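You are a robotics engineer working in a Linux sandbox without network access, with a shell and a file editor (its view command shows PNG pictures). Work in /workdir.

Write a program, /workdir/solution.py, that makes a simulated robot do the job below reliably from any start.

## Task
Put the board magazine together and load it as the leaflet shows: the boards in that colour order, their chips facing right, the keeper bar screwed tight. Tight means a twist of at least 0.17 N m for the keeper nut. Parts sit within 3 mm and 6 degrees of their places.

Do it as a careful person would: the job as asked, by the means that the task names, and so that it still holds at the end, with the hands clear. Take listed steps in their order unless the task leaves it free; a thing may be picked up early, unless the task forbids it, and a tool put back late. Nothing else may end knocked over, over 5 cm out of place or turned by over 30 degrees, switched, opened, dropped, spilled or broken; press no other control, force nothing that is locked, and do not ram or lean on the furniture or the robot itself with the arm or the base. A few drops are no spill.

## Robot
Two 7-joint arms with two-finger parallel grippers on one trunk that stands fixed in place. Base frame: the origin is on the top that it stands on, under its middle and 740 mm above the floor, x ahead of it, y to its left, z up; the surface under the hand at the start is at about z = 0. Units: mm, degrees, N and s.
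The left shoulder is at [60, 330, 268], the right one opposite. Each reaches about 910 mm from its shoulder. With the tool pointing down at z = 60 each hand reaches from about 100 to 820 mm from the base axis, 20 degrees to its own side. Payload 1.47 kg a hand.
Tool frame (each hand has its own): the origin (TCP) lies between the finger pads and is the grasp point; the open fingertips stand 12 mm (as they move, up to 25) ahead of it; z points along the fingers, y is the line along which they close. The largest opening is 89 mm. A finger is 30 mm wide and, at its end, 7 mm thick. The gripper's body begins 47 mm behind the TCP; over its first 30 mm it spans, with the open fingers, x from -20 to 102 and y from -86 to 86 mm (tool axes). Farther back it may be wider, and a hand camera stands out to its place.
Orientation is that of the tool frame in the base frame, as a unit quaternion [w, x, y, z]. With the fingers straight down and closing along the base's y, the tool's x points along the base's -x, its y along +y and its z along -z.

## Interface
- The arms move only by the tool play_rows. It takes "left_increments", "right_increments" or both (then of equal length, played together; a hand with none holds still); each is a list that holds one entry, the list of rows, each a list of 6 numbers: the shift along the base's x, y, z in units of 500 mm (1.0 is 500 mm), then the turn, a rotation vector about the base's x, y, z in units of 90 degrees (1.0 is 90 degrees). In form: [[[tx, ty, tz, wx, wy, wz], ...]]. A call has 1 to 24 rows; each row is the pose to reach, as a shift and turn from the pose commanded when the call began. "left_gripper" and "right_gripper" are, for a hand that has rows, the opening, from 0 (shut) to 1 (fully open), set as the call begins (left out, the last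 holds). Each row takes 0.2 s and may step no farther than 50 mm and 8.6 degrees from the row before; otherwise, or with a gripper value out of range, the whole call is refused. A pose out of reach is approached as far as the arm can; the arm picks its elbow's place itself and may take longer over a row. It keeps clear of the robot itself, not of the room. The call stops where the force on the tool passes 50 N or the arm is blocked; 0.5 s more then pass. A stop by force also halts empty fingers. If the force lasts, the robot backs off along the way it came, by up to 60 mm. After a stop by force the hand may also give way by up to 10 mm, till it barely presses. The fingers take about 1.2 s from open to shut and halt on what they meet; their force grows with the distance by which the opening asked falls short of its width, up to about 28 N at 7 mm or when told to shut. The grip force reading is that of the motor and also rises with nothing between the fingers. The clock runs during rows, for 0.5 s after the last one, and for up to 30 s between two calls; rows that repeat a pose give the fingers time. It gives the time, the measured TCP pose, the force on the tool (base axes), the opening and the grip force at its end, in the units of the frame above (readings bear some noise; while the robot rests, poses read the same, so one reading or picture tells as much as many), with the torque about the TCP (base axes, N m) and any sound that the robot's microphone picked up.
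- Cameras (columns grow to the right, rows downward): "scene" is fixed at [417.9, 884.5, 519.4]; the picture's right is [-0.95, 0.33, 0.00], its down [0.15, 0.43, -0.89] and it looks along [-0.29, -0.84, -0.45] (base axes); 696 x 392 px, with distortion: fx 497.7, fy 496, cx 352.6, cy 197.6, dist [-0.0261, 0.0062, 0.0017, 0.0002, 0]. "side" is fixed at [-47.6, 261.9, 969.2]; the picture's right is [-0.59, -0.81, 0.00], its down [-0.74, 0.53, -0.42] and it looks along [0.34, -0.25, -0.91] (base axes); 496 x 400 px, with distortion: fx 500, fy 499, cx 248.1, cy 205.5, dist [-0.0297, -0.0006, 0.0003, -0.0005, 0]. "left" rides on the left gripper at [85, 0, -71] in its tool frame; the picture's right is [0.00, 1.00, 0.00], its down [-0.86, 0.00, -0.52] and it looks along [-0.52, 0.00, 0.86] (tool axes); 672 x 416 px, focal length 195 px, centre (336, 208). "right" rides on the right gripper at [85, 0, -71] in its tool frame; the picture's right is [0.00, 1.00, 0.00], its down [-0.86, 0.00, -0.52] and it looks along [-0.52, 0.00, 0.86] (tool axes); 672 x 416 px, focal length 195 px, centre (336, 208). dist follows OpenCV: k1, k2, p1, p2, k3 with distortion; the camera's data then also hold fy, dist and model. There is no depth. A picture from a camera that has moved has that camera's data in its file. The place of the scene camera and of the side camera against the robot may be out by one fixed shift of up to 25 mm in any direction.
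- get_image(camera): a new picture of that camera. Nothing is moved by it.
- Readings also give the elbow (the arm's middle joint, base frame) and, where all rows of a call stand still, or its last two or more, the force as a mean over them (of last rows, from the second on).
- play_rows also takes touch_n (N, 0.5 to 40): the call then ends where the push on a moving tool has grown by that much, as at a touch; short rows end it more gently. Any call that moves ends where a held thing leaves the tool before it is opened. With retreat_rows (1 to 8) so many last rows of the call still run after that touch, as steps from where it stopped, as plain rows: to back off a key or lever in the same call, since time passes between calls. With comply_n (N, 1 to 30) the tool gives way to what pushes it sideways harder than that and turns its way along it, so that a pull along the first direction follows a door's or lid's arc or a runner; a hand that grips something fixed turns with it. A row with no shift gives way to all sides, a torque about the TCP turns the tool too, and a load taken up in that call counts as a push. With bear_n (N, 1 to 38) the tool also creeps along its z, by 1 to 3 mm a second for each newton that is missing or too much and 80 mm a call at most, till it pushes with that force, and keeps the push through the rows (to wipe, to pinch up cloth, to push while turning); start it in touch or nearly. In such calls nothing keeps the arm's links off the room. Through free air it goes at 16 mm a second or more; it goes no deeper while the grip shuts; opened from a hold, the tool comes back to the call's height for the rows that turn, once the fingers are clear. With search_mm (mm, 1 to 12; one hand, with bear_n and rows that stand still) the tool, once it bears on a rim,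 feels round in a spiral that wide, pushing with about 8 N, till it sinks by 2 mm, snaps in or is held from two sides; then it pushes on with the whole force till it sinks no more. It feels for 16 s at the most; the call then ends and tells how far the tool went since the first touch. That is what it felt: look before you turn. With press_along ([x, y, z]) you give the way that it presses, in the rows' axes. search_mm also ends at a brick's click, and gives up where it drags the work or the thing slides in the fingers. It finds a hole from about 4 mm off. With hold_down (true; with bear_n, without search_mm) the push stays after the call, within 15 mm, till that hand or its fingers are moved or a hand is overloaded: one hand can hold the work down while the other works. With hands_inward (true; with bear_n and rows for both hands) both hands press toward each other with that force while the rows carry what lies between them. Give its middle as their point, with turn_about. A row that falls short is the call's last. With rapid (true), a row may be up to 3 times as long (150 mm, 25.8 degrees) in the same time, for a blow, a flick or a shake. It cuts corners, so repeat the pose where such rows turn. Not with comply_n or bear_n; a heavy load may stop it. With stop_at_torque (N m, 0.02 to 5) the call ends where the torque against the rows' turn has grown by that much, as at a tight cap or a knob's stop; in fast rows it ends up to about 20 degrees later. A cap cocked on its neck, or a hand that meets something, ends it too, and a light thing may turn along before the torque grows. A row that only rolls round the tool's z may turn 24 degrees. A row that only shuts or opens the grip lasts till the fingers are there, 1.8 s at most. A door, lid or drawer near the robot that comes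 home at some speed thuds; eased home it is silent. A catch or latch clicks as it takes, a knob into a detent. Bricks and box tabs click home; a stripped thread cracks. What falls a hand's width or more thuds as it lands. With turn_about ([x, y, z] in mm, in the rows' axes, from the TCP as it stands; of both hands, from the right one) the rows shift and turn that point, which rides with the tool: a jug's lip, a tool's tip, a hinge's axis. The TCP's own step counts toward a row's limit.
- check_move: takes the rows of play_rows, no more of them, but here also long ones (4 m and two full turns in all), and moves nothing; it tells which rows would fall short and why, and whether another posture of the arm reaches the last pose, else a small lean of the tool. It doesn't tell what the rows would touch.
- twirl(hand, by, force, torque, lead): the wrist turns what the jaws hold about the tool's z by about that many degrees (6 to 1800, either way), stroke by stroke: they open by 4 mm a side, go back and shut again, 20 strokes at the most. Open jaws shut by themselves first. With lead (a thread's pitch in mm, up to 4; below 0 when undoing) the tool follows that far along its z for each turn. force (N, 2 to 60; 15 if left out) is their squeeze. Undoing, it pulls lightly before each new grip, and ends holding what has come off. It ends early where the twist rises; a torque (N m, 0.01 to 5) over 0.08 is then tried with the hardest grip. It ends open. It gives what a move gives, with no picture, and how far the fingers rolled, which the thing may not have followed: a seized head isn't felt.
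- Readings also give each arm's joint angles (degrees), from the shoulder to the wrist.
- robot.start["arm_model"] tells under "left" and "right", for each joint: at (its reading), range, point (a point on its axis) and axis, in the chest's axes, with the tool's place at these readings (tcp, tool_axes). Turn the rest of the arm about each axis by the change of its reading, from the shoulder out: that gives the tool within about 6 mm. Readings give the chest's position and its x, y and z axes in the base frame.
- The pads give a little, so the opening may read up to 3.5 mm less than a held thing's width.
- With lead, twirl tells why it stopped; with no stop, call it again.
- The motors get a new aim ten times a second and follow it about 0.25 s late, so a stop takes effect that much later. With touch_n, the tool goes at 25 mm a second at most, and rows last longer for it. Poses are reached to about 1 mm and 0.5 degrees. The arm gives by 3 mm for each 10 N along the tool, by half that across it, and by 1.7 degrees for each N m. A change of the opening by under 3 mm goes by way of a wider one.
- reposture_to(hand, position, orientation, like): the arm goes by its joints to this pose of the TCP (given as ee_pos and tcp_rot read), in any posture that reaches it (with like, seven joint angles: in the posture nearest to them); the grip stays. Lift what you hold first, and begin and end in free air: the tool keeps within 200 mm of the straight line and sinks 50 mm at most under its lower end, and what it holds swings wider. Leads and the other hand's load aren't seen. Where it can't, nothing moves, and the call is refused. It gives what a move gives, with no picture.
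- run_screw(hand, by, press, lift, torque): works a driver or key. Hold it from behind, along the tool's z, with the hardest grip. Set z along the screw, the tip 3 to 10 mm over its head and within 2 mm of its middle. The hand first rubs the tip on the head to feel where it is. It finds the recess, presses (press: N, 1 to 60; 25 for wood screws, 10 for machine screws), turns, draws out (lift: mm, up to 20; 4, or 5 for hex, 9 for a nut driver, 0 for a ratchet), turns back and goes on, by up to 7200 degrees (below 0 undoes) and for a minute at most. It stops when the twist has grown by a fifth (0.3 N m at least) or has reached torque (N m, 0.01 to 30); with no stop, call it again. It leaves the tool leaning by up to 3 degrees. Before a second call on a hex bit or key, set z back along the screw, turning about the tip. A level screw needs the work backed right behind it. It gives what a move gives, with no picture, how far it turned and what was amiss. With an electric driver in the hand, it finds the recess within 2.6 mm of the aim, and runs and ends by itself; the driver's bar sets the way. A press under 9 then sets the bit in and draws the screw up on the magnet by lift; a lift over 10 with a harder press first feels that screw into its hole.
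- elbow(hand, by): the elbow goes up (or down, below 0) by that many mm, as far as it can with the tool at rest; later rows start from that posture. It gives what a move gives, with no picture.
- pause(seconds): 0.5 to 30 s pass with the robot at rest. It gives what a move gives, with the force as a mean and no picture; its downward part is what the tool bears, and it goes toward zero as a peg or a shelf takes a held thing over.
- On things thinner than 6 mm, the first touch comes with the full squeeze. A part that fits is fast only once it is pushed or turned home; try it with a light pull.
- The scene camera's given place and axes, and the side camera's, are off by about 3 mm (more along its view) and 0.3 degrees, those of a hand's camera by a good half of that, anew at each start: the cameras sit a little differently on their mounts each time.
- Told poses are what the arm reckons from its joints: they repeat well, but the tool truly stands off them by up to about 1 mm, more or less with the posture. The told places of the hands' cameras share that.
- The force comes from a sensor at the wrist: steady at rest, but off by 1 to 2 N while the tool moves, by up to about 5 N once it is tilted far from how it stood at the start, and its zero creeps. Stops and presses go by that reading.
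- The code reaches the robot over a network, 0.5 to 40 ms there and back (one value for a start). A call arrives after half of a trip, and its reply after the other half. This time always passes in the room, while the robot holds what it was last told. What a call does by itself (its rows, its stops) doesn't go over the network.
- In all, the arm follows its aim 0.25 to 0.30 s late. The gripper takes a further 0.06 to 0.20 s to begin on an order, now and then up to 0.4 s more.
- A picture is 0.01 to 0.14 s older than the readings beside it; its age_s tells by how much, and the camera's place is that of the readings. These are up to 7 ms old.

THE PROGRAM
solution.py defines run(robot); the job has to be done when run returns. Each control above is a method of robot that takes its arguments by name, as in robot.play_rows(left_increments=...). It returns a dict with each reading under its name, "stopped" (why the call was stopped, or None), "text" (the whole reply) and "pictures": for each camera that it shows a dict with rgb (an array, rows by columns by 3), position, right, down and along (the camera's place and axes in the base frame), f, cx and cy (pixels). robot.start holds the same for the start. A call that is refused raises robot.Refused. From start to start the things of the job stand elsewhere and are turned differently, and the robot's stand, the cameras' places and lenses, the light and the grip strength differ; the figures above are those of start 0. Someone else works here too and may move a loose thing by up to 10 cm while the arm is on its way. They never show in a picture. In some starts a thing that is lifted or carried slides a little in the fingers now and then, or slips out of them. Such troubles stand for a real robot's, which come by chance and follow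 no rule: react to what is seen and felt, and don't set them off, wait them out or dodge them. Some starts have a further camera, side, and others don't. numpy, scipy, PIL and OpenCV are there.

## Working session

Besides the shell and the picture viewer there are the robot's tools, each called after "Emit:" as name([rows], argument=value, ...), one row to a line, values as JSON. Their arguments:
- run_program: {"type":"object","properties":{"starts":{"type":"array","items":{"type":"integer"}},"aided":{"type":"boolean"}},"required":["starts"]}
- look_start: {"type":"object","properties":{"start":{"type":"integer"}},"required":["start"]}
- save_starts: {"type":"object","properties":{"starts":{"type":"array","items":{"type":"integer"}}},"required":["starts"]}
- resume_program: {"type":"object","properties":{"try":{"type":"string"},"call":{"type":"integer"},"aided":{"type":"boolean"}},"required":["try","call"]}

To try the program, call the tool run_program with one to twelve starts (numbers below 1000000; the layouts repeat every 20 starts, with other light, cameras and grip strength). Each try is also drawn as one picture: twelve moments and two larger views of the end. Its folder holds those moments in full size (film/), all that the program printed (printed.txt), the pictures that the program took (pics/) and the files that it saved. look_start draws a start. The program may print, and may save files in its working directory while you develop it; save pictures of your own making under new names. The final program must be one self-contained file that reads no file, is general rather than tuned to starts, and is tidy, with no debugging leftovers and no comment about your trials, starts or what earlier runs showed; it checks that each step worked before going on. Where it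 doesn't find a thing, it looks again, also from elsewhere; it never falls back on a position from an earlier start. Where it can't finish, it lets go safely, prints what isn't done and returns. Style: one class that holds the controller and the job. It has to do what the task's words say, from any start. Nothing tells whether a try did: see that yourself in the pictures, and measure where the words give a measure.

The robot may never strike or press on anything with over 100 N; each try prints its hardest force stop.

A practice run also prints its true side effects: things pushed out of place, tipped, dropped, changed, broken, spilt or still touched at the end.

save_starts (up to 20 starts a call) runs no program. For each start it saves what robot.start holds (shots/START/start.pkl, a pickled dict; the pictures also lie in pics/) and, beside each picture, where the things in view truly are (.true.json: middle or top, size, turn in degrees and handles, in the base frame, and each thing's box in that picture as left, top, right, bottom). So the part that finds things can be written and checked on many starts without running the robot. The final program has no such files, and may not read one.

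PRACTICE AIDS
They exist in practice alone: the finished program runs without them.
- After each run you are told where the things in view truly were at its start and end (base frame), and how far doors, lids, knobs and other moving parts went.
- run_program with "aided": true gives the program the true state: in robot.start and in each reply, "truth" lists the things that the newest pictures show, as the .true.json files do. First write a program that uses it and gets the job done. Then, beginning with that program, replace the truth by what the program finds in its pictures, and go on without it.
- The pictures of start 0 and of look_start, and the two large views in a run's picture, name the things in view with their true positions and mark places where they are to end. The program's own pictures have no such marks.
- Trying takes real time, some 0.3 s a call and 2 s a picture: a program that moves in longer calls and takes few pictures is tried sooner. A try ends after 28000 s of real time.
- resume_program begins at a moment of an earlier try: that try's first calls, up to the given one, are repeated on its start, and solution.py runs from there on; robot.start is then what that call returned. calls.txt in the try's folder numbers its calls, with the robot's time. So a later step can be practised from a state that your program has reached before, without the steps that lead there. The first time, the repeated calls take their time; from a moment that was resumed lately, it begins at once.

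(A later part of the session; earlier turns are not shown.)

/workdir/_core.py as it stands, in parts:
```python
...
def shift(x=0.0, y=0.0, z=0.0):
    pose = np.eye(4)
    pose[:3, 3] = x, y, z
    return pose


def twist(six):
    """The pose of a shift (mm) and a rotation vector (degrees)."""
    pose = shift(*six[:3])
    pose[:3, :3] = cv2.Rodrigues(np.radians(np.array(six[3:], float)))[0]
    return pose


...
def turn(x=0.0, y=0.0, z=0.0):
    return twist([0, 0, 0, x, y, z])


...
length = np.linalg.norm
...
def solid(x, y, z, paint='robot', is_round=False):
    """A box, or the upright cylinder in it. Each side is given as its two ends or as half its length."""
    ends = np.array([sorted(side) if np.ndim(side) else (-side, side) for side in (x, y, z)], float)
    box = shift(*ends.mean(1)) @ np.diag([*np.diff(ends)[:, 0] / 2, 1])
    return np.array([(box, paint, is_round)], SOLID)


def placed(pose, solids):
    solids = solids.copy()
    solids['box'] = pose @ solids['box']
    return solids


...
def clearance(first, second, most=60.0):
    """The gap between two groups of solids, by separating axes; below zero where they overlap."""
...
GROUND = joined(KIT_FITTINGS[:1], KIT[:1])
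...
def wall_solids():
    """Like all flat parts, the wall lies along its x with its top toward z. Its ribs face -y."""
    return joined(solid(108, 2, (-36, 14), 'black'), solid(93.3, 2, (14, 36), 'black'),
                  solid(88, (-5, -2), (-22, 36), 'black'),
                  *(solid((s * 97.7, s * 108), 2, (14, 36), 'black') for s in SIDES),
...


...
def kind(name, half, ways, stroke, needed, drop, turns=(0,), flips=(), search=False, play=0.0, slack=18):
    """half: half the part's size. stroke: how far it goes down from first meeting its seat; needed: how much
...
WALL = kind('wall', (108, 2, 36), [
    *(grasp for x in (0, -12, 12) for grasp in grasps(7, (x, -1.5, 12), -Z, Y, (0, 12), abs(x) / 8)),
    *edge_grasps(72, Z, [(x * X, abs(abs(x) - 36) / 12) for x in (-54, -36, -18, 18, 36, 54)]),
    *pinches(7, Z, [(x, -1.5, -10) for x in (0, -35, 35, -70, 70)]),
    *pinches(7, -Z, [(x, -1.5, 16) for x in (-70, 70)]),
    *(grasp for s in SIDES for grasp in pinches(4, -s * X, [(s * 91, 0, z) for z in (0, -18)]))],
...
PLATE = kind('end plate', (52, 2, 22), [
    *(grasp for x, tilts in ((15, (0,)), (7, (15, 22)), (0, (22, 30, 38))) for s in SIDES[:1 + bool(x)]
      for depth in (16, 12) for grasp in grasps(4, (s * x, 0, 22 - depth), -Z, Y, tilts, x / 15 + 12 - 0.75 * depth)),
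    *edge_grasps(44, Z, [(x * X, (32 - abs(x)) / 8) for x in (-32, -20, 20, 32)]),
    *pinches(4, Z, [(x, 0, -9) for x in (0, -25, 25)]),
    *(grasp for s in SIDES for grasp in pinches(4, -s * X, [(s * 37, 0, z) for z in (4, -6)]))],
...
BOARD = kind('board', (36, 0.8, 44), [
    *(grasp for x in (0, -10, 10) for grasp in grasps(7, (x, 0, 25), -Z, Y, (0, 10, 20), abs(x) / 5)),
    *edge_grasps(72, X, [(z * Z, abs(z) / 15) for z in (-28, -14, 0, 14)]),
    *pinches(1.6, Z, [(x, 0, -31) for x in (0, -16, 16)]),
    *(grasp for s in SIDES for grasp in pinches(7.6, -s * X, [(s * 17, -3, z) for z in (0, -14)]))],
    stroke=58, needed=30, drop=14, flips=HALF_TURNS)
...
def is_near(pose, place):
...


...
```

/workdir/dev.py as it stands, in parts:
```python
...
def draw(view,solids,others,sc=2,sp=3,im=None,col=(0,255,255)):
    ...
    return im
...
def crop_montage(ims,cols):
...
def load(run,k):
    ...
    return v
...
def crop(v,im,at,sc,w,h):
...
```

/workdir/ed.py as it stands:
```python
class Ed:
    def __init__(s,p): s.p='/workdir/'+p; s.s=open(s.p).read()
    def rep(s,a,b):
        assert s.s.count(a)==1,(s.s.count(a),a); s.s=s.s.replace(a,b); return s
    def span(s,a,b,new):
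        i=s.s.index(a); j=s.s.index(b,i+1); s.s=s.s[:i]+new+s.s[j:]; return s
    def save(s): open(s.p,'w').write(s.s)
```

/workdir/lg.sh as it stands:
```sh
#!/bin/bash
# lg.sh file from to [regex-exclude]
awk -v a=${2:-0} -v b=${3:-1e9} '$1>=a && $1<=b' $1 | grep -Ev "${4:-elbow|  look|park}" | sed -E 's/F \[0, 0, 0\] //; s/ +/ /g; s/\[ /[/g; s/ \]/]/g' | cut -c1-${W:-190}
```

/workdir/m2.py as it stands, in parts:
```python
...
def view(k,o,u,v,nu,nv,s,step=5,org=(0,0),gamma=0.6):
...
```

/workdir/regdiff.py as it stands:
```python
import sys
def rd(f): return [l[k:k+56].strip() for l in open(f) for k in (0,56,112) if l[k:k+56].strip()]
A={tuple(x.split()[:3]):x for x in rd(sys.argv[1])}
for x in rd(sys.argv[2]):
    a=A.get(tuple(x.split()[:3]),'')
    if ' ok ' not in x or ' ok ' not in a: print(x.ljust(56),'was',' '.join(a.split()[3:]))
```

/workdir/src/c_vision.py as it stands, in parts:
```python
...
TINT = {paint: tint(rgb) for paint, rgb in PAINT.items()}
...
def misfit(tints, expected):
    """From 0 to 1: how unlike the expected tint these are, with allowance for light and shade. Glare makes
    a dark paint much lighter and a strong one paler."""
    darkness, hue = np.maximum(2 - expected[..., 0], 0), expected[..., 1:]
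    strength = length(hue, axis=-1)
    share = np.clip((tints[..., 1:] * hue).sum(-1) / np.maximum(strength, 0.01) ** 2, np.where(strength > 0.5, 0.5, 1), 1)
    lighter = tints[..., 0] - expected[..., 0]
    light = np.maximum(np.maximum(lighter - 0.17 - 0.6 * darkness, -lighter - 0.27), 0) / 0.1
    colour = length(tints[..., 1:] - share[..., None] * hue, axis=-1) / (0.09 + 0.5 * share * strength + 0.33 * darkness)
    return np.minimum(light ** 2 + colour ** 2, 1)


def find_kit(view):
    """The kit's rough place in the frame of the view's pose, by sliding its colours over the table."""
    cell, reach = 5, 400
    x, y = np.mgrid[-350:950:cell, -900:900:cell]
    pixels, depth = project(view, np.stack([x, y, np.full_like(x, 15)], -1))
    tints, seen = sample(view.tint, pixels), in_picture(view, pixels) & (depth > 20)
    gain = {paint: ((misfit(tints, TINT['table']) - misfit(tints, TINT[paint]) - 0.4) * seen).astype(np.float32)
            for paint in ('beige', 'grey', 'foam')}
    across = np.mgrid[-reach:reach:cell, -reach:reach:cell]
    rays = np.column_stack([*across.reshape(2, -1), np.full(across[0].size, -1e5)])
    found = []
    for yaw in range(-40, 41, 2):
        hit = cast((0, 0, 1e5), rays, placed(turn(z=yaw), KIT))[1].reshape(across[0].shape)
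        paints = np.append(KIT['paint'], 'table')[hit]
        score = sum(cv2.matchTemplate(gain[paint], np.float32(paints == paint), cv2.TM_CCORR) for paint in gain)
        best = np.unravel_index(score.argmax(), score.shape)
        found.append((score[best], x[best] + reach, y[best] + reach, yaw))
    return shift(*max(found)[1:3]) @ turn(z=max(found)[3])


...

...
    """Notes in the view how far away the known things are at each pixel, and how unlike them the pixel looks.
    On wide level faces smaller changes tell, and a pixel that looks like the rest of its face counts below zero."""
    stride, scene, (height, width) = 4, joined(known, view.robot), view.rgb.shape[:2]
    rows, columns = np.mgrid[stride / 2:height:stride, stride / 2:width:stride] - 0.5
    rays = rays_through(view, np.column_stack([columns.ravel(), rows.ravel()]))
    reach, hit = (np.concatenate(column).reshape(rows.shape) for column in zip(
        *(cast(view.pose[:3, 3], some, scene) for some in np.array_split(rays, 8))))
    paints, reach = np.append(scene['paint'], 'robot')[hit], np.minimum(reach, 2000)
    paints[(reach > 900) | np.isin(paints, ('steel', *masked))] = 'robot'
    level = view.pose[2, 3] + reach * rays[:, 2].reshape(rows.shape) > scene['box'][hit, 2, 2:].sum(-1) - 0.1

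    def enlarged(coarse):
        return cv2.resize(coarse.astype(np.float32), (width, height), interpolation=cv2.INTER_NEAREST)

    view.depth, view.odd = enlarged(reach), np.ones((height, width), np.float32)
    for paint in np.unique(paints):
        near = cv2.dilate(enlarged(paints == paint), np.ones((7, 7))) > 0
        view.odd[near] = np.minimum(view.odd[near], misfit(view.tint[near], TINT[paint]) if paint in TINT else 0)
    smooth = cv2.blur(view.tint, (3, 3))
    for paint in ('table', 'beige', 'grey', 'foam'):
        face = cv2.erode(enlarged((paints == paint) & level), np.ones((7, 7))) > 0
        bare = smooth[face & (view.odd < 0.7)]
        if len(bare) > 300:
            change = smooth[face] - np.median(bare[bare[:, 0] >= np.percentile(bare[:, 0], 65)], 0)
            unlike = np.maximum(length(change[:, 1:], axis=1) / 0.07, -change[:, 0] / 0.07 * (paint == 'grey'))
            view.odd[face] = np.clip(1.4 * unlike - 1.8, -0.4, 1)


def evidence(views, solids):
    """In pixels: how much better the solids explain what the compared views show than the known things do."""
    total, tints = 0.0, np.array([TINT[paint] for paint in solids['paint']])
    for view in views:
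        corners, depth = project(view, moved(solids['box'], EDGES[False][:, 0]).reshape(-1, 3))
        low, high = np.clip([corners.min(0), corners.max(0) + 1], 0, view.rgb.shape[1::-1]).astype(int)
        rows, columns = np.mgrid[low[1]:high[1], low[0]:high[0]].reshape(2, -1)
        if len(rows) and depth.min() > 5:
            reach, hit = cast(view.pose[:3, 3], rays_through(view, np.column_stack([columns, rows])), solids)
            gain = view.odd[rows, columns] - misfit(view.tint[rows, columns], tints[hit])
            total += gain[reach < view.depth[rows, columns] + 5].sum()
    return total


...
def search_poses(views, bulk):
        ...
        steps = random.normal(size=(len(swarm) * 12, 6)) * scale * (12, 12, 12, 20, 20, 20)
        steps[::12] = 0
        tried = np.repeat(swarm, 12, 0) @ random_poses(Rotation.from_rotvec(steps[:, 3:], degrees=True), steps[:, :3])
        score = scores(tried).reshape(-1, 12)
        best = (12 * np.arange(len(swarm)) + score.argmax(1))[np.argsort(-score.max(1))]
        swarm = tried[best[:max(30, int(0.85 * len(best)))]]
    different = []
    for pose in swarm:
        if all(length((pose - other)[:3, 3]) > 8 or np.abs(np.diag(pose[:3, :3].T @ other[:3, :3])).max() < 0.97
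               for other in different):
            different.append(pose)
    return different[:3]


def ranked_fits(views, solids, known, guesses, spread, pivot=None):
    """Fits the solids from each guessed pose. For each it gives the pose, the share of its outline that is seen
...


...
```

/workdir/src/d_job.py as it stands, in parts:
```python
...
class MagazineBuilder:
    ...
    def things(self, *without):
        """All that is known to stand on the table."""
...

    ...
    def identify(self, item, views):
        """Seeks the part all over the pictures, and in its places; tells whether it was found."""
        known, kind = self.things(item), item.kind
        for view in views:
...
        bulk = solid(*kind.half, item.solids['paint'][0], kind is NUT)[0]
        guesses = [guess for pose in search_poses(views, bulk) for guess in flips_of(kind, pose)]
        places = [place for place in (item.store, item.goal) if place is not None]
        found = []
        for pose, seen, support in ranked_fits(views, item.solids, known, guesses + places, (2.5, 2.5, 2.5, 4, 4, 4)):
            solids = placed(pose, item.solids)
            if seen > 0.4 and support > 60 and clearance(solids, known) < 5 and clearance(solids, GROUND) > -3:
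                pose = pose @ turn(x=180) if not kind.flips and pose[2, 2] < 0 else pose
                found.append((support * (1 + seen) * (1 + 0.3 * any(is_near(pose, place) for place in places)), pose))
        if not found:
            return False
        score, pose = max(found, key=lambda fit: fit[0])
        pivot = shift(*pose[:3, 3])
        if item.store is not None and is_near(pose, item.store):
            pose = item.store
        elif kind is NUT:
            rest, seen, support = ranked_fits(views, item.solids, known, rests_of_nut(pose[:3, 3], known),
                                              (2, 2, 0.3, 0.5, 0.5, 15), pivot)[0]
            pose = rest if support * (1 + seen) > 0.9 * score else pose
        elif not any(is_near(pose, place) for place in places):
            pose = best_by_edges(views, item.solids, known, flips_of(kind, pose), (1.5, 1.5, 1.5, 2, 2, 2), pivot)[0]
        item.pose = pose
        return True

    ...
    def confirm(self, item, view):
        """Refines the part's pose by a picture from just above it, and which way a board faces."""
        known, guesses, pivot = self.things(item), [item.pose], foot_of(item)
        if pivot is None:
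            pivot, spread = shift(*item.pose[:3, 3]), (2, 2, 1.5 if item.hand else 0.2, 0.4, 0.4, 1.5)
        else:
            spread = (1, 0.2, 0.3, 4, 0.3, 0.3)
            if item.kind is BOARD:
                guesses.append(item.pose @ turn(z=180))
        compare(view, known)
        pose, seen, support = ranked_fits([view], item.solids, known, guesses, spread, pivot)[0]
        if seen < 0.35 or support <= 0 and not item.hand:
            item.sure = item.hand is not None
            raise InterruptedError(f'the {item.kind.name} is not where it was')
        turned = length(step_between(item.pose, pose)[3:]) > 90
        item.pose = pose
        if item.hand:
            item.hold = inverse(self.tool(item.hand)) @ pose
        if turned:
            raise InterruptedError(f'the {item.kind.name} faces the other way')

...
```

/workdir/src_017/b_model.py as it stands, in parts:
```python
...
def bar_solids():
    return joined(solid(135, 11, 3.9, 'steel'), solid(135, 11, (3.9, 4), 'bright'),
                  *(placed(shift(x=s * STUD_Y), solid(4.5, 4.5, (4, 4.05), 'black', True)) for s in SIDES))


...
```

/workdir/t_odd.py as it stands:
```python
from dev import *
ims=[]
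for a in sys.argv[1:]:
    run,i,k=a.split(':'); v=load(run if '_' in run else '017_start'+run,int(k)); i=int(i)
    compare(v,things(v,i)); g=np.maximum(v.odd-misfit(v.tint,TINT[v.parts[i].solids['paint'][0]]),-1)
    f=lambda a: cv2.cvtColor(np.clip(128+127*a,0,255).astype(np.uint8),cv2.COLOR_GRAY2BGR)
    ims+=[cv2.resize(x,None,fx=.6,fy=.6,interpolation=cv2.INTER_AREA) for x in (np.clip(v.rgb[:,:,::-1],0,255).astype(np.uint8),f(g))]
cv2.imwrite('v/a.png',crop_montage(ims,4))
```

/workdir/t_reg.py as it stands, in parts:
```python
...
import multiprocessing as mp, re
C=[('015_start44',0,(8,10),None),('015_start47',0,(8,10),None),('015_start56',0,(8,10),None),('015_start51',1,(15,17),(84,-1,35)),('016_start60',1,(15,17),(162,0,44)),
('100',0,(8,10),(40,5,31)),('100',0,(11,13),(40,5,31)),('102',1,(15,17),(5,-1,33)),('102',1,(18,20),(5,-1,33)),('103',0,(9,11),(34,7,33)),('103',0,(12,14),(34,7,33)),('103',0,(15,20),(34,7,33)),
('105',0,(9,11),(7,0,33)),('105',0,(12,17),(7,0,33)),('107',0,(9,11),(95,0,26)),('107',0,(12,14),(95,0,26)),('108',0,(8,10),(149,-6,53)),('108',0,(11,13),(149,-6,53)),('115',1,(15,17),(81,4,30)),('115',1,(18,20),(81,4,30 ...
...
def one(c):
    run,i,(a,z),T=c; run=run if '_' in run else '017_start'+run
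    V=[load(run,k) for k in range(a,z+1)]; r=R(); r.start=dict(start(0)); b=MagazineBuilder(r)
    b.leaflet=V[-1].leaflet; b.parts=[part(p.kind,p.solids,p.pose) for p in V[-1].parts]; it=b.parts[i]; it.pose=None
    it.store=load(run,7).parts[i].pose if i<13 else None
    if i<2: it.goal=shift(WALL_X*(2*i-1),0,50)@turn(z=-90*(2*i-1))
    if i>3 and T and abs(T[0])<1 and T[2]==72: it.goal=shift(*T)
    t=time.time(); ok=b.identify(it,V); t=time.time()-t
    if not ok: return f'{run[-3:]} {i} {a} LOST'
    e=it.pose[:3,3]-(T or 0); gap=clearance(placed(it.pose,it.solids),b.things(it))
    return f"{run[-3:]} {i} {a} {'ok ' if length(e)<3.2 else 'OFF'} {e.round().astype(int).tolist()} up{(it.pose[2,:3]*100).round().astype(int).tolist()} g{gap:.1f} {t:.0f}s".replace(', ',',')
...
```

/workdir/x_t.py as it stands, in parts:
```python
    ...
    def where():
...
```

View /workdir/v/a.png

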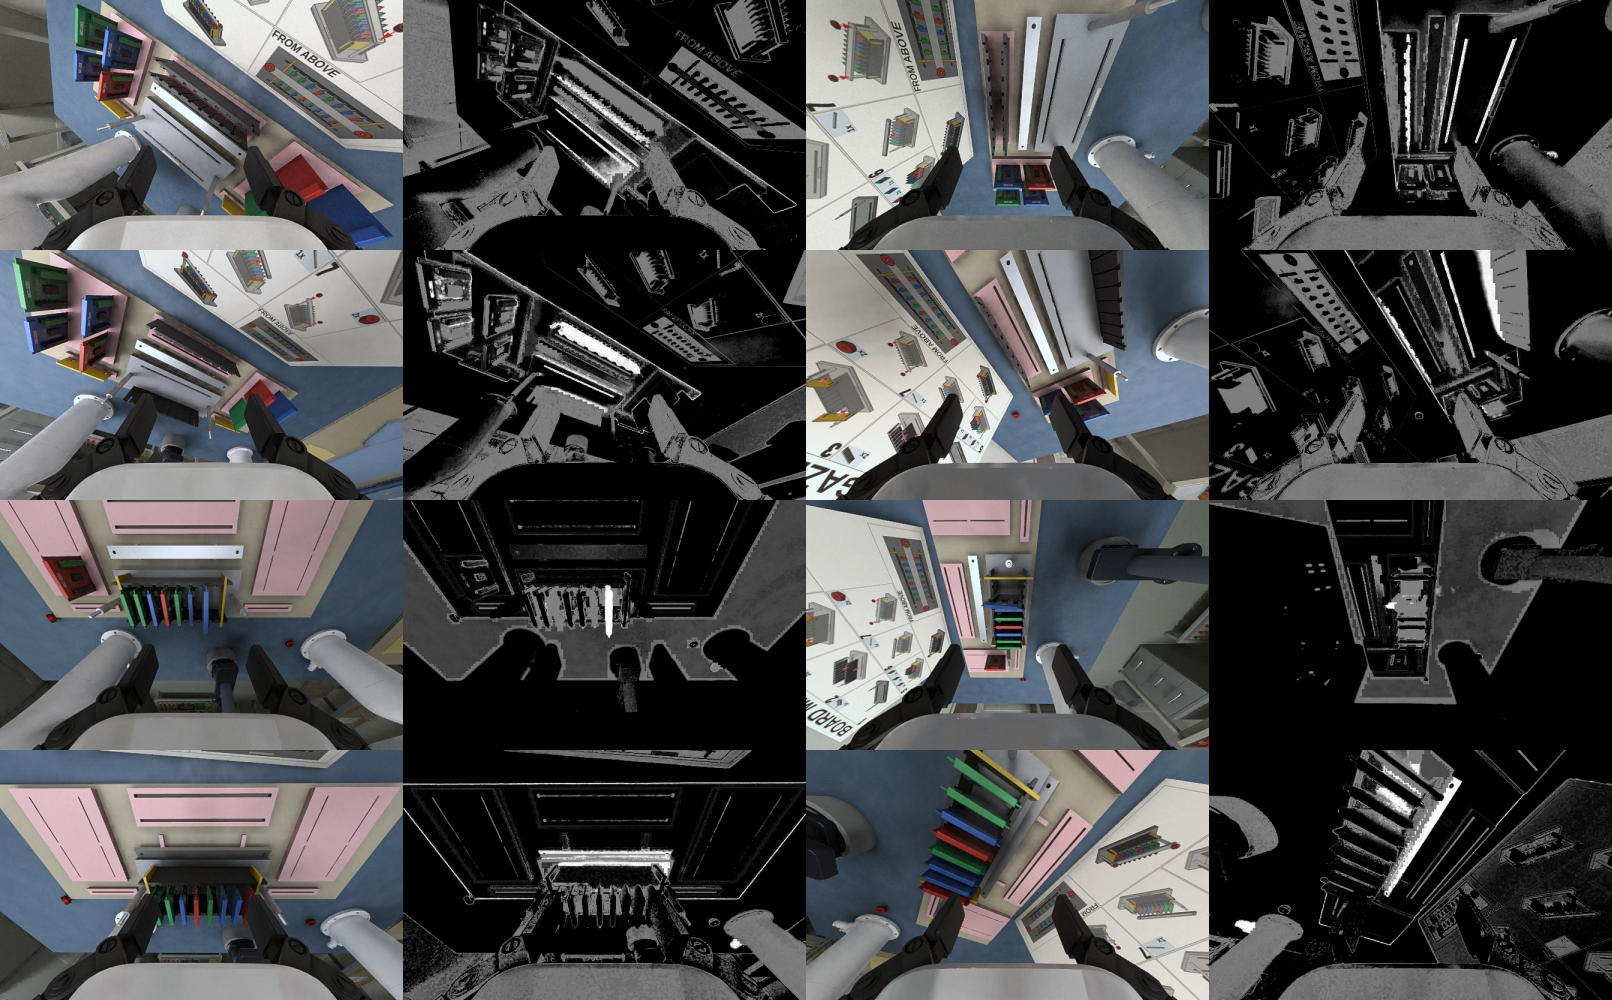

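```bash
cd /workdir && python3 - <<'EOF'
from ed import Ed
e=Ed('src/c_vision.py')
e.rep("def compare(view, known, masked=('paper',)):","def compare(view, known, sought):")
e.rep('''    """Notes in the view how far away the known things are at each pixel, and how unlike them the pixel looks.
    On wide level faces smaller changes tell, and a pixel that looks like the rest of its face counts below zero."""''',
'''    """Notes in the view how far away the known things are at each pixel, and how unlike them the pixel looks.
    On wide level faces smaller changes tell, and a pixel that looks like the rest of its face counts below zero.
    The leaflet is left out where its drawings could pass for the kind of part that is sought."""''')
e.rep("np.isin(paints, ('steel', *masked))]","(paints == 'steel') | (paints == 'paper') & (sought not in (BOARD, PLATE))]")
e.span("            unlike = np.maximum(length(change","\n\n\ndef evidence","""            darker = np.minimum(-change[:, 0] / 0.07, 1.7) * (paint == 'grey' and sought is WALL)
            unlike = np.maximum(length(change[:, 1:], axis=1) / 0.07, darker)
            view.odd[face] = np.clip(1.4 * np.maximum(unlike, 1 + view.odd[face] ** 2) - 1.8, -0.4, 1)""")
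e.rep("length((pose - other)[:3, 3]) > 8 or np.abs(np.diag(pose[:3, :3].T @ other[:3, :3])).max() < 0.97","length((pose - other)[:3, 3]) > 12 or np.abs(np.diag(pose[:3, :3].T @ other[:3, :3])).max() < 0.96").rep("different[:3]","different[:5]")
e.save()
e=Ed('src/d_job.py')
e.rep("compare(view, known, () if kind in (BOARD, PLATE) else ('paper',))","compare(view, known, kind)").rep("compare(view, known)","compare(view, known, item.kind)")
e.span("            solids = placed(pose, item.solids)\n            if seen > 0.4","        if not found:","""            solids, in_place = placed(pose, item.solids), any(is_near(pose, place) for place in places)
            rests = clearance(solids, known) < 5 and clearance(solids, GROUND) > -3
            if seen > 0.4 and support > 60 and (in_place or rests):
                pose = pose @ turn(x=180) if not kind.flips and pose[2, 2] < 0 else pose
                found.append((support * (1 + seen) * (1 + 0.3 * in_place), pose))
""")
e.rep("""        found = []
        for pose, seen, support in ranked_fits(views, item.solids, known, guesses + places,""","""        guesses += [shift(z=rise) @ place for place in places for rise in (0, 0.7 * kind.stroke)]
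        found = []
        for pose, seen, support in ranked_fits(views, item.solids, known, guesses,""")
e.save()
e=Ed('t_odd.py'); e.rep("things(v,i))","things(v,i),v.parts[i].kind)").save()
e=Ed('t_reg.py'); e.rep("    t=time.time(); ok=","    if c[:2]==('104',5): it.goal=shift(0,-57,72)\n    t=time.time(); ok=").rep("(8,10),None),('015_start47',0,(8,10),None),('015_start56',0,(8,10),None)","(8,10),(130,0,44)),('015_start47',0,(8,10),(130,0,44)),('015_start56',0,(8,10),(130,0,44))").replace if 0 else None
e.s=e.s.replace("(8,10),None)","(8,10),(130,0,44))").replace("(40,5,31)","(36,5,33)").replace("    t=time.time(); ok=","    if c[:2]==('104',5): it.goal=shift(0,-57,72)\n    t=time.time(); ok="); e.save()
EOF
export OMP_NUM_THREADS=1 OPENBLAS_NUM_THREADS=1; time python3 t_reg.py . > reg2.txt; python3 regdiff.py reg0.txt reg2.txt
```

```text
t44 0 8 ok  [0,0,0] up[0,0,100] g-12.0 16s               was OFF [130,0,44] up[0,0,100] g-12.0 8s
t47 0 8 ok  [0,0,0] up[0,0,100] g-12.0 16s               was OFF [130,0,44] up[0,0,100] g-12.0 8s
t56 0 8 ok  [0,0,0] up[0,0,100] g-12.0 16s               was OFF [130,0,44] up[0,0,100] g-12.0 8s
100 0 8 ok  [0,0,0] up[0,100,1] g-0.6 18s                was OFF [-2,-1,-3] up[-4,100,2] g-8.5 11s
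100 0 11 ok  [0,0,0] up[0,100,0] g0.2 19s                was OFF [-4,0,2] up[0,100,0] g0.2 11s
103 0 9 ok  [0,0,1] up[0,100,-4] g-0.8 18s               was LOST
103 0 12 ok  [0,0,0] up[0,100,0] g0.0 19s                was LOST
103 0 15 ok  [0,-1,0] up[0,100,-1] g-1.1 34s             was LOST
105 0 9 ok  [0,0,-2] up[0,100,0] g-2.2 19s               was LOST
105 0 12 ok  [0,0,-2] up[0,-100,-3] g-0.4 34s            was LOST
108 0 8 OFF [0,0,7] up[1,48,87] g-10.5 19s               was OFF [0,0,9] up[3,48,88] g-10.2 11s
108 0 11 OFF [0,0,6] up[1,47,88] g-10.8 19s              was OFF [0,0,6] up[0,48,88] g-10.3 11s
115 1 18 ok  [0,0,1] up[0,100,10] g-0.0 20s              was OFF [1,-4,-9] up[-4,100,-8] g-10.2 11s
111 1 17 ok  [0,0,0] up[0,5,100] g-12.1 16s              was OFF [4,2,2] up[0,19,-98] g-8.1 11s
t48 8 67 ok  [0,0,0] up[1,4,100] g-3.1 6s                was OFF [-2,-24,-6] up[14,64,75] g-32.4 4s
109 5 88 ok  [1,1,0] up[43,-1,-90] g-1.4 7s              was LOST
109 5 91 ok  [0,1,0] up[44,-2,-90] g-1.2 7s              was LOST
111 5 141 ok  [0,0,-1] up[-1,-100,6] g-0.6 7s            was LOST
111 5 144 ok  [0,0,-2] up[1,-100,6] g-2.1 9s             was LOST
101 12 143 OFF [2,20,0] up[0,0,100] g0.1 3s              was ok [0,1,0] up[0,-4,100] g-0.6 2s
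104 12 119 OFF [1,-5,8] up[-1,77,64] g1.4 3s             was OFF [1,1,-4] up[0,1,100] g-3.6 2s
104 12 122 LOST                                          was LOST
101 13 170 OFF [-1,2,5] up[0,71,71] g-0.6 3s             was OFF [-1,2,4] up[0,71,71] g-1.2 3s
real	5m5.146s
user	9m41.206s
sys	0m21.751s
```

```bash
cd /workdir && python3 t_dbg.py '101 p12 v143' & cd /workdir; python3 - <<'EOF'
from dev import *
ims=[]
for k in (11,12,13):
    v=load('017_start108',k); P=load('017_start108',13).parts
    pose=twist([150,-6,57,23,22,88]); im=draw(v,placed(pose,wall_solids()),things(v,0),2,4); im=draw(v,placed(P[1].pose,wall_solids()),things(v,0,1),2,4,im,(0,0,255))
    ims.append(crop(v,im,pose[:3,3],2,530,600))
cv2.imwrite('v/a.png',crop_montage(ims,3))
EOF
wait
```

```text
  search [([83.0, -2.0, 14.0], [0.2, -0.3, 0.9]), ([91.0, -96.0, 20.0], [0.2, 0.2, 1.0]), ([92.0, -161.0, 13.0], [0.1, -0.1, 1.0]), ([88.0, -20.0, 19.0], [0.1, 0.8, 0.6]), ([89.0, -109.0, 13.0], [0.1, 0.3, -1.0])]
    [85. -6. 20.] [0. 0. 1.] 0.77 7277 -0.6
    [85. -3. 20.] [-0.  -0.1  1. ] 0.77 7059 -1.2
    [85.  0. 20.] [0. 0. 1.] 0.69 6715 -0.6
    [ 89. -16.  15.] [0.  0.4 0.9] 0.56 6182 -9.0
    [ 91. -96.  20.] [0.  0.1 1. ] 0.62 2878 -5.7
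    [  89. -109.   13.] [ 0.1  0.3 -1. ] 0.0 2658 -21.0
    [  94. -159.   19.] [0. 0. 1.] 0.45 -344 -7.4
101 12 143 OFF [2,20,0] up[0,0,100] g0.1 3s
```

View /workdir/v/a.png

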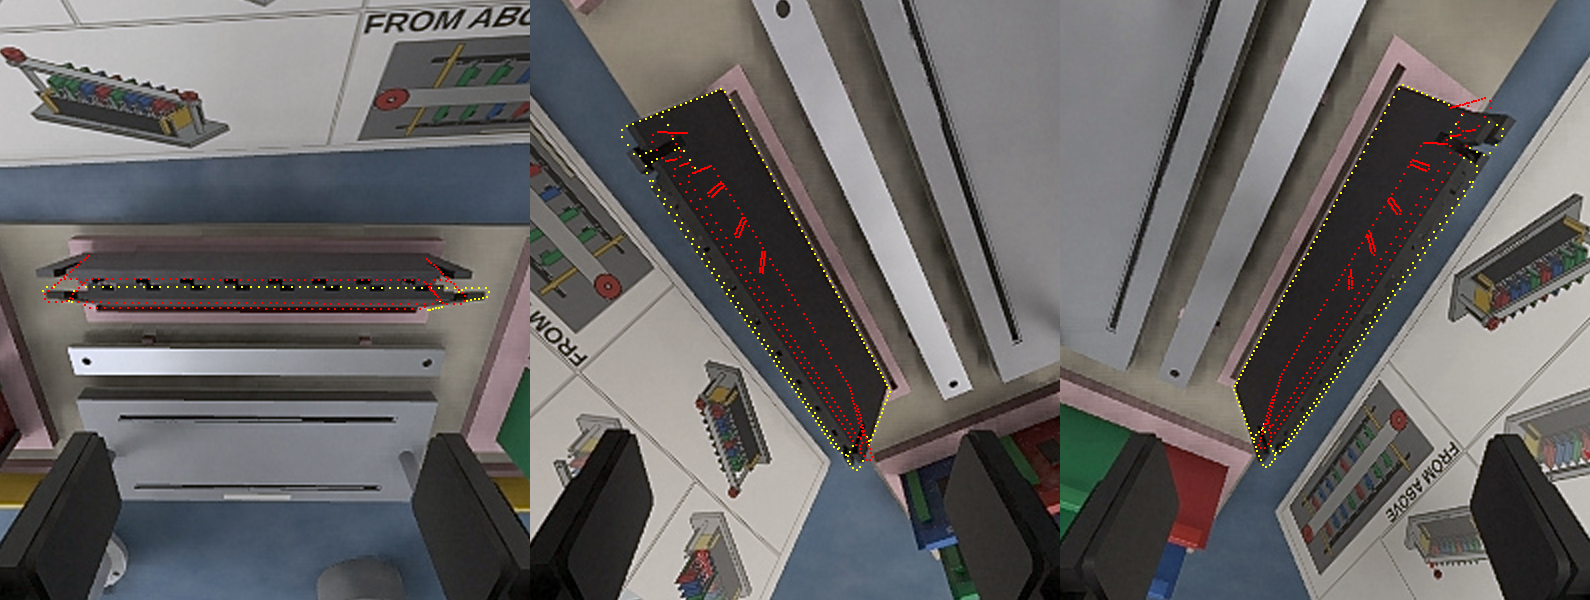

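```bash
cd /workdir && python3 - <<'EOF'
from ed import Ed
e=Ed('src/b_model.py')
e.rep("solid(135, 11, 3.9, 'steel'), solid(135, 11, (3.9, 4), 'bright'),","solid(135, 11, (3.9, 4), 'bright'), solid(135, 11, 3.9, 'steel'),").save()
e=Ed('src/d_job.py')
e.rep("(1 + 0.3 * in_place)","(1 + 0.3 * (in_place and kind.thin))").save()
EOF
export OMP_NUM_THREADS=1 OPENBLAS_NUM_THREADS=1; python3 t_reg.py p12;  python3 t_dbg.py '104 p12 v131'; python3 t_odd.py 101:12:143 101:12:144 104:12:131 104:12:132
```

```text
t62 12 94 ok  [0,-1,0] up[0,14,99] g-1.8 3s             t66 12 94 ok  [0,-1,0] up[0,-2,100] g-0.4 3s            t66 12 104 ok  [0,0,0] up[0,-5,100] g-1.1 3s            
100 12 124 ok  [0,0,0] up[0,0,100] g0.1 3s              100 12 127 ok  [0,0,0] up[0,-6,100] g-1.0 3s            101 12 116 ok  [0,0,1] up[0,3,100] g0.4 3s              
101 12 123 ok  [0,0,0] up[0,1,100] g-0.2 3s             101 12 143 ok  [0,1,0] up[0,7,100] g-0.9 3s             104 12 119 LOST                                         
104 12 122 ok  [-1,-3,0] up[3,74,67] g-6.6 3s           104 12 131 LOST                                         
  search [([69.0, 8.0, 16.0], [0.0, 0.9, 0.4]), ([68.0, 76.0, 8.0], [0.0, 0.9, 0.3]), ([68.0, 41.0, 18.0], [0.2, 0.9, 0.3]), ([63.0, -34.0, 18.0], [0.2, -0.0, 1.0]), ([60.0, -4.0, 27.0], [-0.2, 0.9, 0.4])]
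    [60. -4. 27.] [-0.2  0.9  0.4] 0.0 1539 -18.2
    [71. 13. 17.] [0.  0.8 0.6] 0.3 -833 -5.9
    [ 64. -33.  18.] [0.1 0.1 1. ] 0.43 -941 -8.2
    [69. 40. 18.] [0.2 0.9 0.2] 0.24 -1293 -32.0
    [74. 77. 14.] [0.  0.9 0.4] 0.4 -3353 -17.6
    [99. -0. 22.] [-0. -0.  1.] 0.22 -19085 1.2
    [93.  1. 40.] [0. 0. 1.] 0.21 -20918 19.6
104 12 131 LOST
```

View /workdir/v/a.png

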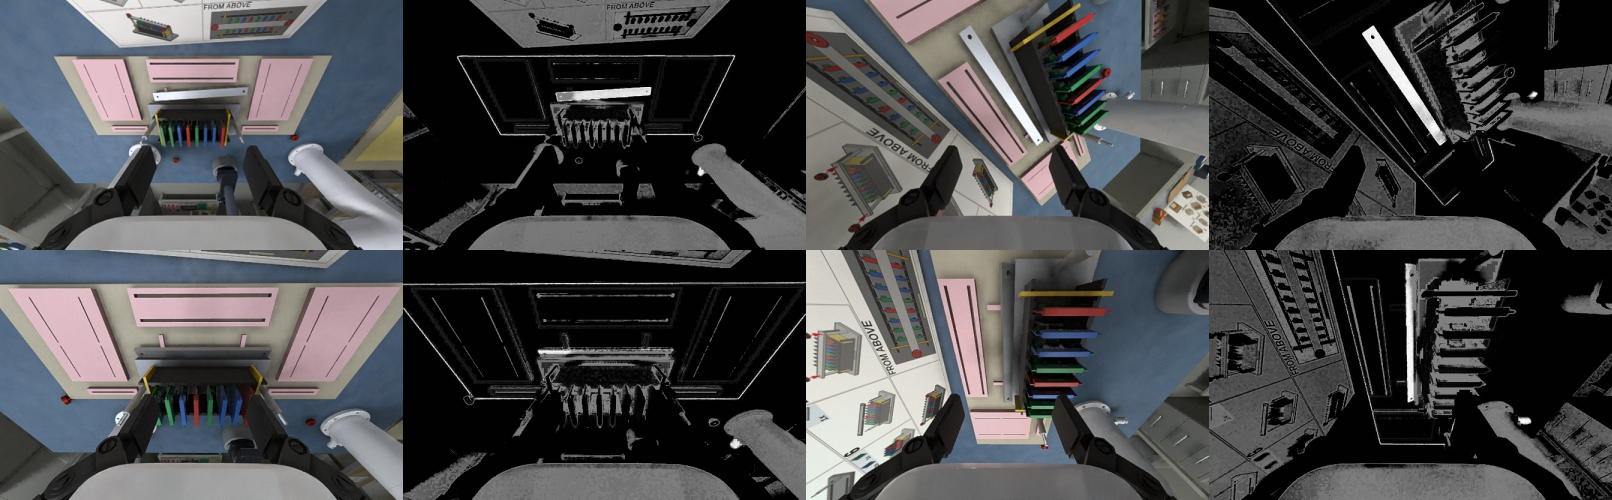

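```bash
cd /workdir && python3 - <<'EOF'
from ed import Ed
e=Ed('src/c_vision.py')
e.rep("""    light = np.maximum(np.maximum(lighter - 0.17 - 0.6 * darkness, -lighter - 0.27), 0) / 0.1
""","""    shade = np.where(expected[..., 0] < TINT['bright'][0], 0.27, 0.47)
    light = np.maximum(np.maximum(lighter - 0.17 - 0.6 * darkness, -lighter - shade), 0) / 0.1
""").rep("a dark paint much lighter and a strong one paler.","a dark paint much lighter and a strong one paler; bright steel may mirror something dark.").save()
EOF
export OMP_NUM_THREADS=1 OPENBLAS_NUM_THREADS=1; python3 t_reg.py p12;  python3 t_dbg.py '104 p12 v131'; W=150 ./lg.sh runs/017_start101/log.txt 0 2000 "zzz" | awk '/INSTALL bar12/{f=1} f' | grep -E "take|touch|op |likeliest" | sed -n 12,34p
```

```text
t62 12 94 ok  [0,-1,0] up[0,14,99] g-1.8 3s             t66 12 94 ok  [0,-1,0] up[0,2,100] g-0.4 3s             t66 12 104 ok  [0,0,0] up[0,5,100] g-1.2 3s             
100 12 124 ok  [0,0,0] up[0,-1,100] g0.1 3s             100 12 127 ok  [0,0,0] up[0,-7,100] g-1.0 3s            101 12 116 ok  [0,0,1] up[0,3,100] g0.5 3s              
101 12 123 ok  [0,0,0] up[0,-1,100] g-0.2 3s            101 12 143 ok  [0,0,0] up[0,6,100] g-0.8 3s             104 12 119 ok  [0,0,-1] up[0,39,92] g-3.7 3s            
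104 12 122 OFF [0,13,-7] up[0,7,100] g-3.5 3s           104 12 131 ok  [0,-1,1] up[-1,-71,71] g-2.7 3s          
  search [([64.0, 5.0, 25.0], [0.0, 0.2, 1.0]), ([65.0, -1.0, 10.0], [0.0, -0.7, 0.7]), ([62.0, -112.0, 17.0], [0.1, -0.2, 1.0]), ([65.0, -15.0, 18.0], [0.0, 0.9, -0.4]), ([62.0, -81.0, 11.0], [0.2, -0.5, 0.9])]
    [67. -1. 18.] [-0.  -0.7  0.7] 0.52 5434 -2.8
    [64.  3. 23.] [0.1 0.1 1. ] 0.34 5626 -5.0
    [ 65. -15.  18.] [ 0.   0.9 -0.4] 0.0 4714 -4.6
    [  67. -113.    8.] [ 0.  -0.1  1. ] 0.34 865 -6.0
    [ 68. -82.  12.] [ 0.2 -0.1  1. ] 0.43 -186 -22.2
    [99. -0. 22.] [-0. -0.  1.] 0.22 -19085 1.2
    [93.  1. 40.] [0. 0. 1.] 0.21 -20917 19.6
104 12 131 ok  [0,-1,1] up[-1,-71,71] g-2.7 3s
 1020.0 135 r repos [-82.4 2.3 209.6] F [0.0, 0.5, 0.1] op 88.3 [57, -1, 32, 124, -29, 60, 104] 
 1025.0 135 r play_ [16.8 1.4 230.] F [0.2, 0.1, 0.4] op 88.3 [46, 4, 22, 112, -2, 64, 159] 
 1025.8 135 r play_ [16.8 1.4 230.] F [0.1, 0.1, 0.2] op 88.3 [46, 4, 22, 112, -2, 64, 159] 
 1027.0 135 r repos [16.7 1.6 230.1] F [0.2, 0.1, 0.0] op 88.3 [56, 4, 11, 112, -1, 64, 158] 
 1032.3 136 r play_ [17.5 1.6 229.6] F [0.2, 0.0, 0.3] op 88.3 [51, 4, 16, 112, -1, 64, 31] 
 1036.1 136 r play_ [17.1 1.4 229.9] F [0.1, 0.3, 0.0] op 88.3 [48, 4, 20, 112, -1, 64, -52] 
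 1037.1 136 r repos [17. 1.6 230.1] F [0.0, 0.4, 0.1] op 88.3 [64, 4, 4, 112, 0, 64, -53] 
 1037.1 139 likeliest 3 5 [96.8 -19. 20.9 1.5 -1.5 -86.4] lean 2 0.88 7436
 1037.1 139 likeliest 3 5 [96.9 -19. 20.7 1.3 -1.4 -86.4] lean 2 0.88 7425
 1047.3 139 r repos [94.3 -297.6 804.4] F [-0.5, 0.6, 0.1] op 88.3 [29, -35, 0, 78, 1, 72, -1] 
 1053.3 139 l play_ [97.2 -18.8 178.5] F [0.4, 0.4, -0.2] op 88.8 [20, -20, 20, 144, 8, 55, 64] 
 1054.1 139 l play_ [97.3 -18.9 178.6] F [0.8, 0.5, -0.4] op 88.8 [20, -20, 20, 144, 8, 55, 64] 
 1055.3 139 l repos [97.5 -19.1 178.7] F [0.8, 0.4, 0.1] op 88.8 [38, -19, 2, 144, 0, 54, 70] 
 1060.6 139 l play_ [97.2 -18.8 178.8] F [0.7, 0.4, -0.1] op 88.8 [55, -20, -15, 144, -6, 54, -45] 
 1061.6 139 l play_ [97.1 -18.7 178.7] F [0.6, 0.5, -0.2] op 88.8 [55, -20, -15, 144, -6, 54, -45] 
 1066.9 140 l play_ [96.8 -19. 179.9] F [0.8, 0.4, -0.3] op 88.8 [36, -19, 4, 144, 2, 54, 80] 
 1070.5 140 l play_ [97. -18.5 179.1] F [0.9, 0.6, -0.3] op 88.8 [25, -20, 14, 144, 6, 54, 155] 
 1070.5 143 likeliest 3 5 [97.1 -19.5 19.8 -1.2 1.3 -86.3] lean 2 0.87 9714
 1070.5 143 likeliest 3 5 [97.1 -18.7 19.9 -0.9 0.8 -86.3] lean 1 0.87 9708
 1070.5 143 take bar12 right cost 16.1 op 27.416666666666668 w 22.916666666666668 tip [0. -0.9 -4.4] z [-2.2 -0.1 -9.7] x [-0.6 10. 0.]
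 1082.5 143 l repos [92.9 57.6 805.5] F [0.6, -0.1, -0.2] op 88.8 [29, -35, 0, 78, 1, 72, -1] 
 1088.3 144 r play_ [145.2 -10.8 164.1] F [0.3, 0.2, 0.2] op 37.2 [41, 18, 11, 105, 5, 58, -39] 
 1089.9 144 r play_ [112. -17.5 99.] F [0.3, 0.3, 0.2] op 37.2 [44, 23, 10, 108, 5, 56, -43] 
```

```bash
cd /workdir && W=170 ./lg.sh runs/017_start101/log.txt 1070 1500 "zzz" | grep -E "take|touch|op (0|1|2)[0-9]?\." | cut -c1-140 | head -28;  W=170 ./lg.sh runs/017_start111/log.txt 0 2000 "zzz" | awk '/INSTALL plate2/{f=1} f' | grep -vE "repos|look|op 88|op 70|op 69|park|register" | cut -c1-150 | sed -n 8,48p
```

```text
 1070.5 143 take bar12 right cost 16.1 op 27.416666666666668 w 22.916666666666668 tip [0. -0.9 -4.4] z [-2.2 -0.1 -9.7] x [-0.6 10. 0.]
 1092.2 144 r play_ [104.9 -17.4 57.5] F [0.1, 0.1, 0.5] op 27.1 [45, 27, 10, 110, 5, 50, -43] 
 1094.2 144 r play_ {'touch_n': 6} [102.8 -17. 46.1] F [-0.6, -0.4, 1.6] op 26.9 [45, 28, 10, 111, 5, 48, -42] stopped in row 7 (right hand)
 1094.9 144 r play_ [102.7 -17.1 46.2] F [-0.9, -0.1, 1.7] op 26.9 [45, 28, 10, 111, 5, 48, -42] 
 1096.7 144 !! take the fingers did not get hold of the keeper bar
 1119.3 148 take bar12 left cost 17.5 op 27.416666666666668 w 22.916666666666668 tip [-10. -0.9 -4.4] z [-1.8 -0.1 -9.8] x [0.6 -10. 0.]
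 1138.5 149 l play_ [104.6 -8.4 57.8] F [0.9, 0.4, -0.4] op 26.9 [38, 3, -3, 144, 10, 42, -60] 
 1140.3 149 l play_ {'touch_n': 6} [102.2 -8.5 47.9] F [0.0, 0.5, 1.4] op 26.9 [38, 4, -3, 145, 11, 40, -60] stopped in row 7 (left hand): t
 1141.1 149 l play_ [102.3 -8.5 48.] F [0.0, 0.8, 0.9] op 26.9 [38, 4, -3, 145, 11, 40, -60] 
 1142.9 149 !! take the fingers did not get hold of the keeper bar
 1167.0 153 take bar12 right cost 18.5 op 27.416666666666668 w 22.916666666666668 tip [-10. -0.9 -4.4] z [-1.7 -0.1 -9.9] x [0.6 -10. -0.]
 1182.9 154 r play_ [103.9 -9.5 57.8] F [0.2, 0.1, 0.4] op 27.1 [54, 27, 1, 109, 11, 52, 134] 
 1184.9 154 r play_ {'touch_n': 6} [102.9 -9.1 45.1] F [-0.8, -0.2, 2.0] op 26.9 [54, 29, 1, 109, 11, 50, 134] stopped in row 7 (right hand)
 1185.7 154 r play_ [103. -9.1 45.1] F [-0.9, 0.1, 2.0] op 26.9 [54, 29, 1, 109, 11, 50, 134] 
 1187.5 154 !! take the fingers did not get hold of the keeper bar
 1195.3 154 r repos [90.8 -298.7 803.4] F [-0.3, 0.4, -0.1] op 27.1 [29, -35, 0, 78, 1, 72, 0] 
 1215.3 158 take bar12 right cost 17.6 op 27.416666666666668 w 22.916666666666668 tip [0. -0.9 -4.4] z [-2.6 -0.2 -9.7] x [0.6 -10. 0.]
 1240.6 158 r play_ [104.8 -20.4 57.4] F [0.0, 0.2, 0.2] op 27.1 [38, 27, 18, 111, 1, 50, 140] 
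 1242.5 158 r play_ {'touch_n': 6} [103.5 -21. 45.9] F [-0.9, 0.0, 1.3] op 26.9 [38, 28, 17, 112, 0, 49, 140] stopped in row 7 (right hand):
 1243.2 158 r play_ [103.5 -21. 45.9] F [-1.2, -0.2, 1.2] op 26.9 [38, 28, 17, 112, 0, 49, 140] 
 1245.0 158 !! take the fingers did not get hold of the keeper bar
 1272.2 162 take bar12 left cost 18.0 op 27.416666666666668 w 22.916666666666668 tip [-10. -0.9 -4.4] z [-1.6 -0.1 -9.9] x [0.6 -10. -0.]
 1285.5 163 l play_ [104.6 -8.8 58.4] F [0.9, 0.9, -0.6] op 27.6 [45, 2, -10, 144, 11, 42, -60] 
 1287.4 163 l play_ {'touch_n': 6} [101.6 -8.8 47.9] F [-0.2, 1.3, 1.3] op 27.6 [45, 4, -9, 145, 12, 40, -60] stopped in row 7 (left hand): 
 1288.2 163 l play_ [101.9 -8.8 47.8] F [-0.3, 1.3, 0.9] op 27.6 [45, 4, -9, 145, 12, 40, -60] 
 1289.8 163 !! take the fingers did not get hold of the keeper bar
 1322.8 167 take bar12 right cost 19.4 op 27.416666666666668 w 22.916666666666668 tip [0. -0.7 -3.4] z [-2. -0.1 -9.8] x [0.7 -10. -0.]
 1336.6 168 r play_ [105.5 -20.9 58.4] F [-0.1, 0.3, 0.0] op 27.6 [69, 27, -16, 110, 20, 53, 127] 
 305.1 67 r play_ {'touch_n': 6} [-36.3 209.6 60.1] F [-0.3, 0.2, 0.6] op 22.0 [74, 56, 0, 61, -1, 64, -15] 
 306.4 67 r play_ [-36.2 209.6 60.1] F [-0.1, 0.3, 0.5] op 4.0 [74, 56, 0, 61, -1, 64, -15] 
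 314.4 67 DROP plate2 [0.6 96.2 229. 0. -0.2 0.4]
 315.3 67 r play_ [-14.4 96.1 259.1] F [-0.6, 0.1, 0.7] op 16.0 [81, 23, -16, 82, 6, 76, 65] 
 315.3 67 !! travel dropped on purpose
 315.3 67 LOCATE plate2
 346.0 72 likeliest 3 8 [-0. 95.1 64.7 -0.5 -0.3 179.9] lean 0 0.9 1244
 346.0 72 likeliest 3 8 [-0. 95.2 64.5 0.1 -0.2 -0.1] lean 0 0.9 1239
 391.2 77 likeliest 3 8 [0.2 94.9 64.9 1.2 -0.4 -0.] lean 1 0.94 2682
 391.2 77 likeliest 3 8 [0.2 94.9 64.9 1.2 -0.4 -0.] lean 1 0.94 2681
 391.2 77 locate gave None [0.2 94.9 64.9 1.2 -0.4 -0.]
 391.2 77 HOME plate2 [0. 0. 0.] 0.0
 391.2 77 INSTALL plate3 goal [0. -95.4 64. 0. 0. 0.1]
 391.2 78 take plate3 right cost 7.9 op 22 w 4 tip [-15. 0. 6.] z [0. 0. -10.] x [0. 10. 0.]
 399.7 78 r play_ [-36.6 -239.8 120.8] F [-0.2, 0.1, 0.5] op 22.0 [48, -28, 0, 162, 0, 46, -42] 
 399.7 79 likeliest 1 1 [-36. -224.4 30. 0.1 0.1 90.] lean 0 1.0 517
 402.8 79 r play_ {'touch_n': 6} [-35.7 -239.6 70.2] F [-0.4, -0.2, 0.2] op 22.0 [48, -19, 0, 166, 0, 33, -42] 
 404.2 79 r play_ [-35.6 -239.5 70.3] F [-0.1, 0.0, 0.3] op 22.0 [48, -19, 0, 166, 0, 33, -42] 
 405.7 79 r play_ {'touch_n': 6} [-36.7 -239.1 60.3] F [-0.5, -0.1, 0.7] op 22.0 [48, -17, 1, 167, 0, 30, -42] 
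 407.1 79 r play_ [-36.4 -239.1 60.3] F [-0.1, 0.1, 0.7] op 4.0 [48, -17, 1, 167, 0, 30, -42] 
 421.8 80 fit <genexpr> 2 0.93 moved [0.7 0.2 0.3 0. 0.1 0.1] at [-1.2 -96.4 133.6 0.4 0.2 -179.8]
 421.8 80 fit <genexpr> 2 0.92 moved [0.7 0.2 0.3 0. 0.1 0.] at [-1.2 -96.4 133.6 0.4 0.2 -179.8]
 423.8 81 fit <genexpr> 2 0.92 moved [0.7 0.2 0.2 -0. -0.3 -0.1] at [-0.1 -96.2 117.8 -0.6 0.2 -179.8]
 423.8 81 fit <genexpr> 2 0.92 moved [0.7 0.2 0.2 -0. -0.3 -0.1] at [-0.1 -96.2 117.9 -0.6 0.2 -179.8]
 425.5 81 lower drop 0 hold change [1.1 0.4 0.8 -0. -0. -0.]
 427.2 81 r play_ {'touch_n': 5} [16.1 -94.1 138.] F [-0.4, -0.4, 1.0] op 4.0 [64, 0, -8, 133, 0, 47, -124] stopped in row 6 (right hand): the force o
 428.6 81 r play_ {'bear_n': 8} [16.8 -93.2 138.1] F [-0.7, -0.8, 7.4] op 4.0 [64, 0, -8, 133, 0, 47, -124] 
 445.4 81 r play_ {'bear_n': 10, 'search_mm': 3} [16.9 -97. 137.6] F [-0.1, -1.2, 9.1] op 4.0 [62, -1, -6, 134, 0, 46, -123] 
 446.7 81 r play_ {'touch_n': 5} [16.8 -97.2 136.1] F [-0.5, 0.0, 0.2] op 4.0 [61, -1, -6, 134, 0, 46, -124] stopped in row 4 (right hand): the force 
 448.1 81 r play_ {'bear_n': 8} [16.2 -97.6 135.4] F [-0.2, -1.2, 7.6] op 4.0 [61, -1, -5, 135, 0, 46, -124] 
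 450.2 81 r play_ {'touch_n': 5} [17.3 -98.1 135.3] F [-0.4, 0.2, 1.4] op 4.0 [61, -1, -5, 134, 0, 46, -124] stopped in row 3 (right hand): the force 
 451.5 81 r play_ {'bear_n': 8} [17.1 -97.8 135.1] F [-0.4, -1.4, 7.9] op 4.0 [61, -1, -5, 134, 0, 46, -124] 
 461.5 81 r play_ {'bear_n': 10, 'search_mm': 3} [17.2 -100.9 113.6] F [-0.5, -0.2, 1.7] op 4.0 [59, 1, -5, 136, 5, 42, -128] stopped in row 2 (right 
 462.7 81 r play_ {'touch_n': 5} [17.7 -100.9 113.6] F [-0.6, -0.2, 1.5] op 4.0 [59, 1, -5, 136, 5, 42, -128] stopped in row 3 (right hand): the force
 464.0 81 r play_ {'bear_n': 8} [18. -100.5 113.6] F [-0.8, -2.0, 7.1] op 4.0 [59, 1, -5, 136, 5, 42, -128] 
 476.4 81 r play_ {'bear_n': 10, 'search_mm': 3} [11.6 -100.6 92.3] F [-0.2, 0.7, 1.4] op 4.0 [58, 3, -4, 139, 7, 37, -129] stopped in row 2 (right ha
 476.4 81 lowered False [-5.9 -3.3 -0.7 3.2 2.8 -2.1]
 478.4 81 !! put_in the end plate did not go in
 480.6 84 fit <genexpr> 2 0.69 moved [-0.4 0. 2.3 0.1 2.5 0.1] at [0.4 -95.5 135.5 4. 0.3 -179.9]
 480.6 84 fit <genexpr> 2 0.69 moved [-0.4 0. 2.3 0.1 2.6 0.1] at [0.4 -95.5 135.6 4.2 0.3 -179.9]
 484.6 84 fit <genexpr> 2 0.72 moved [-0.7 0.1 -0. 0.1 0.5 0.] at [0.4 -94.8 117.6 0.7 -0. -179.9]
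```

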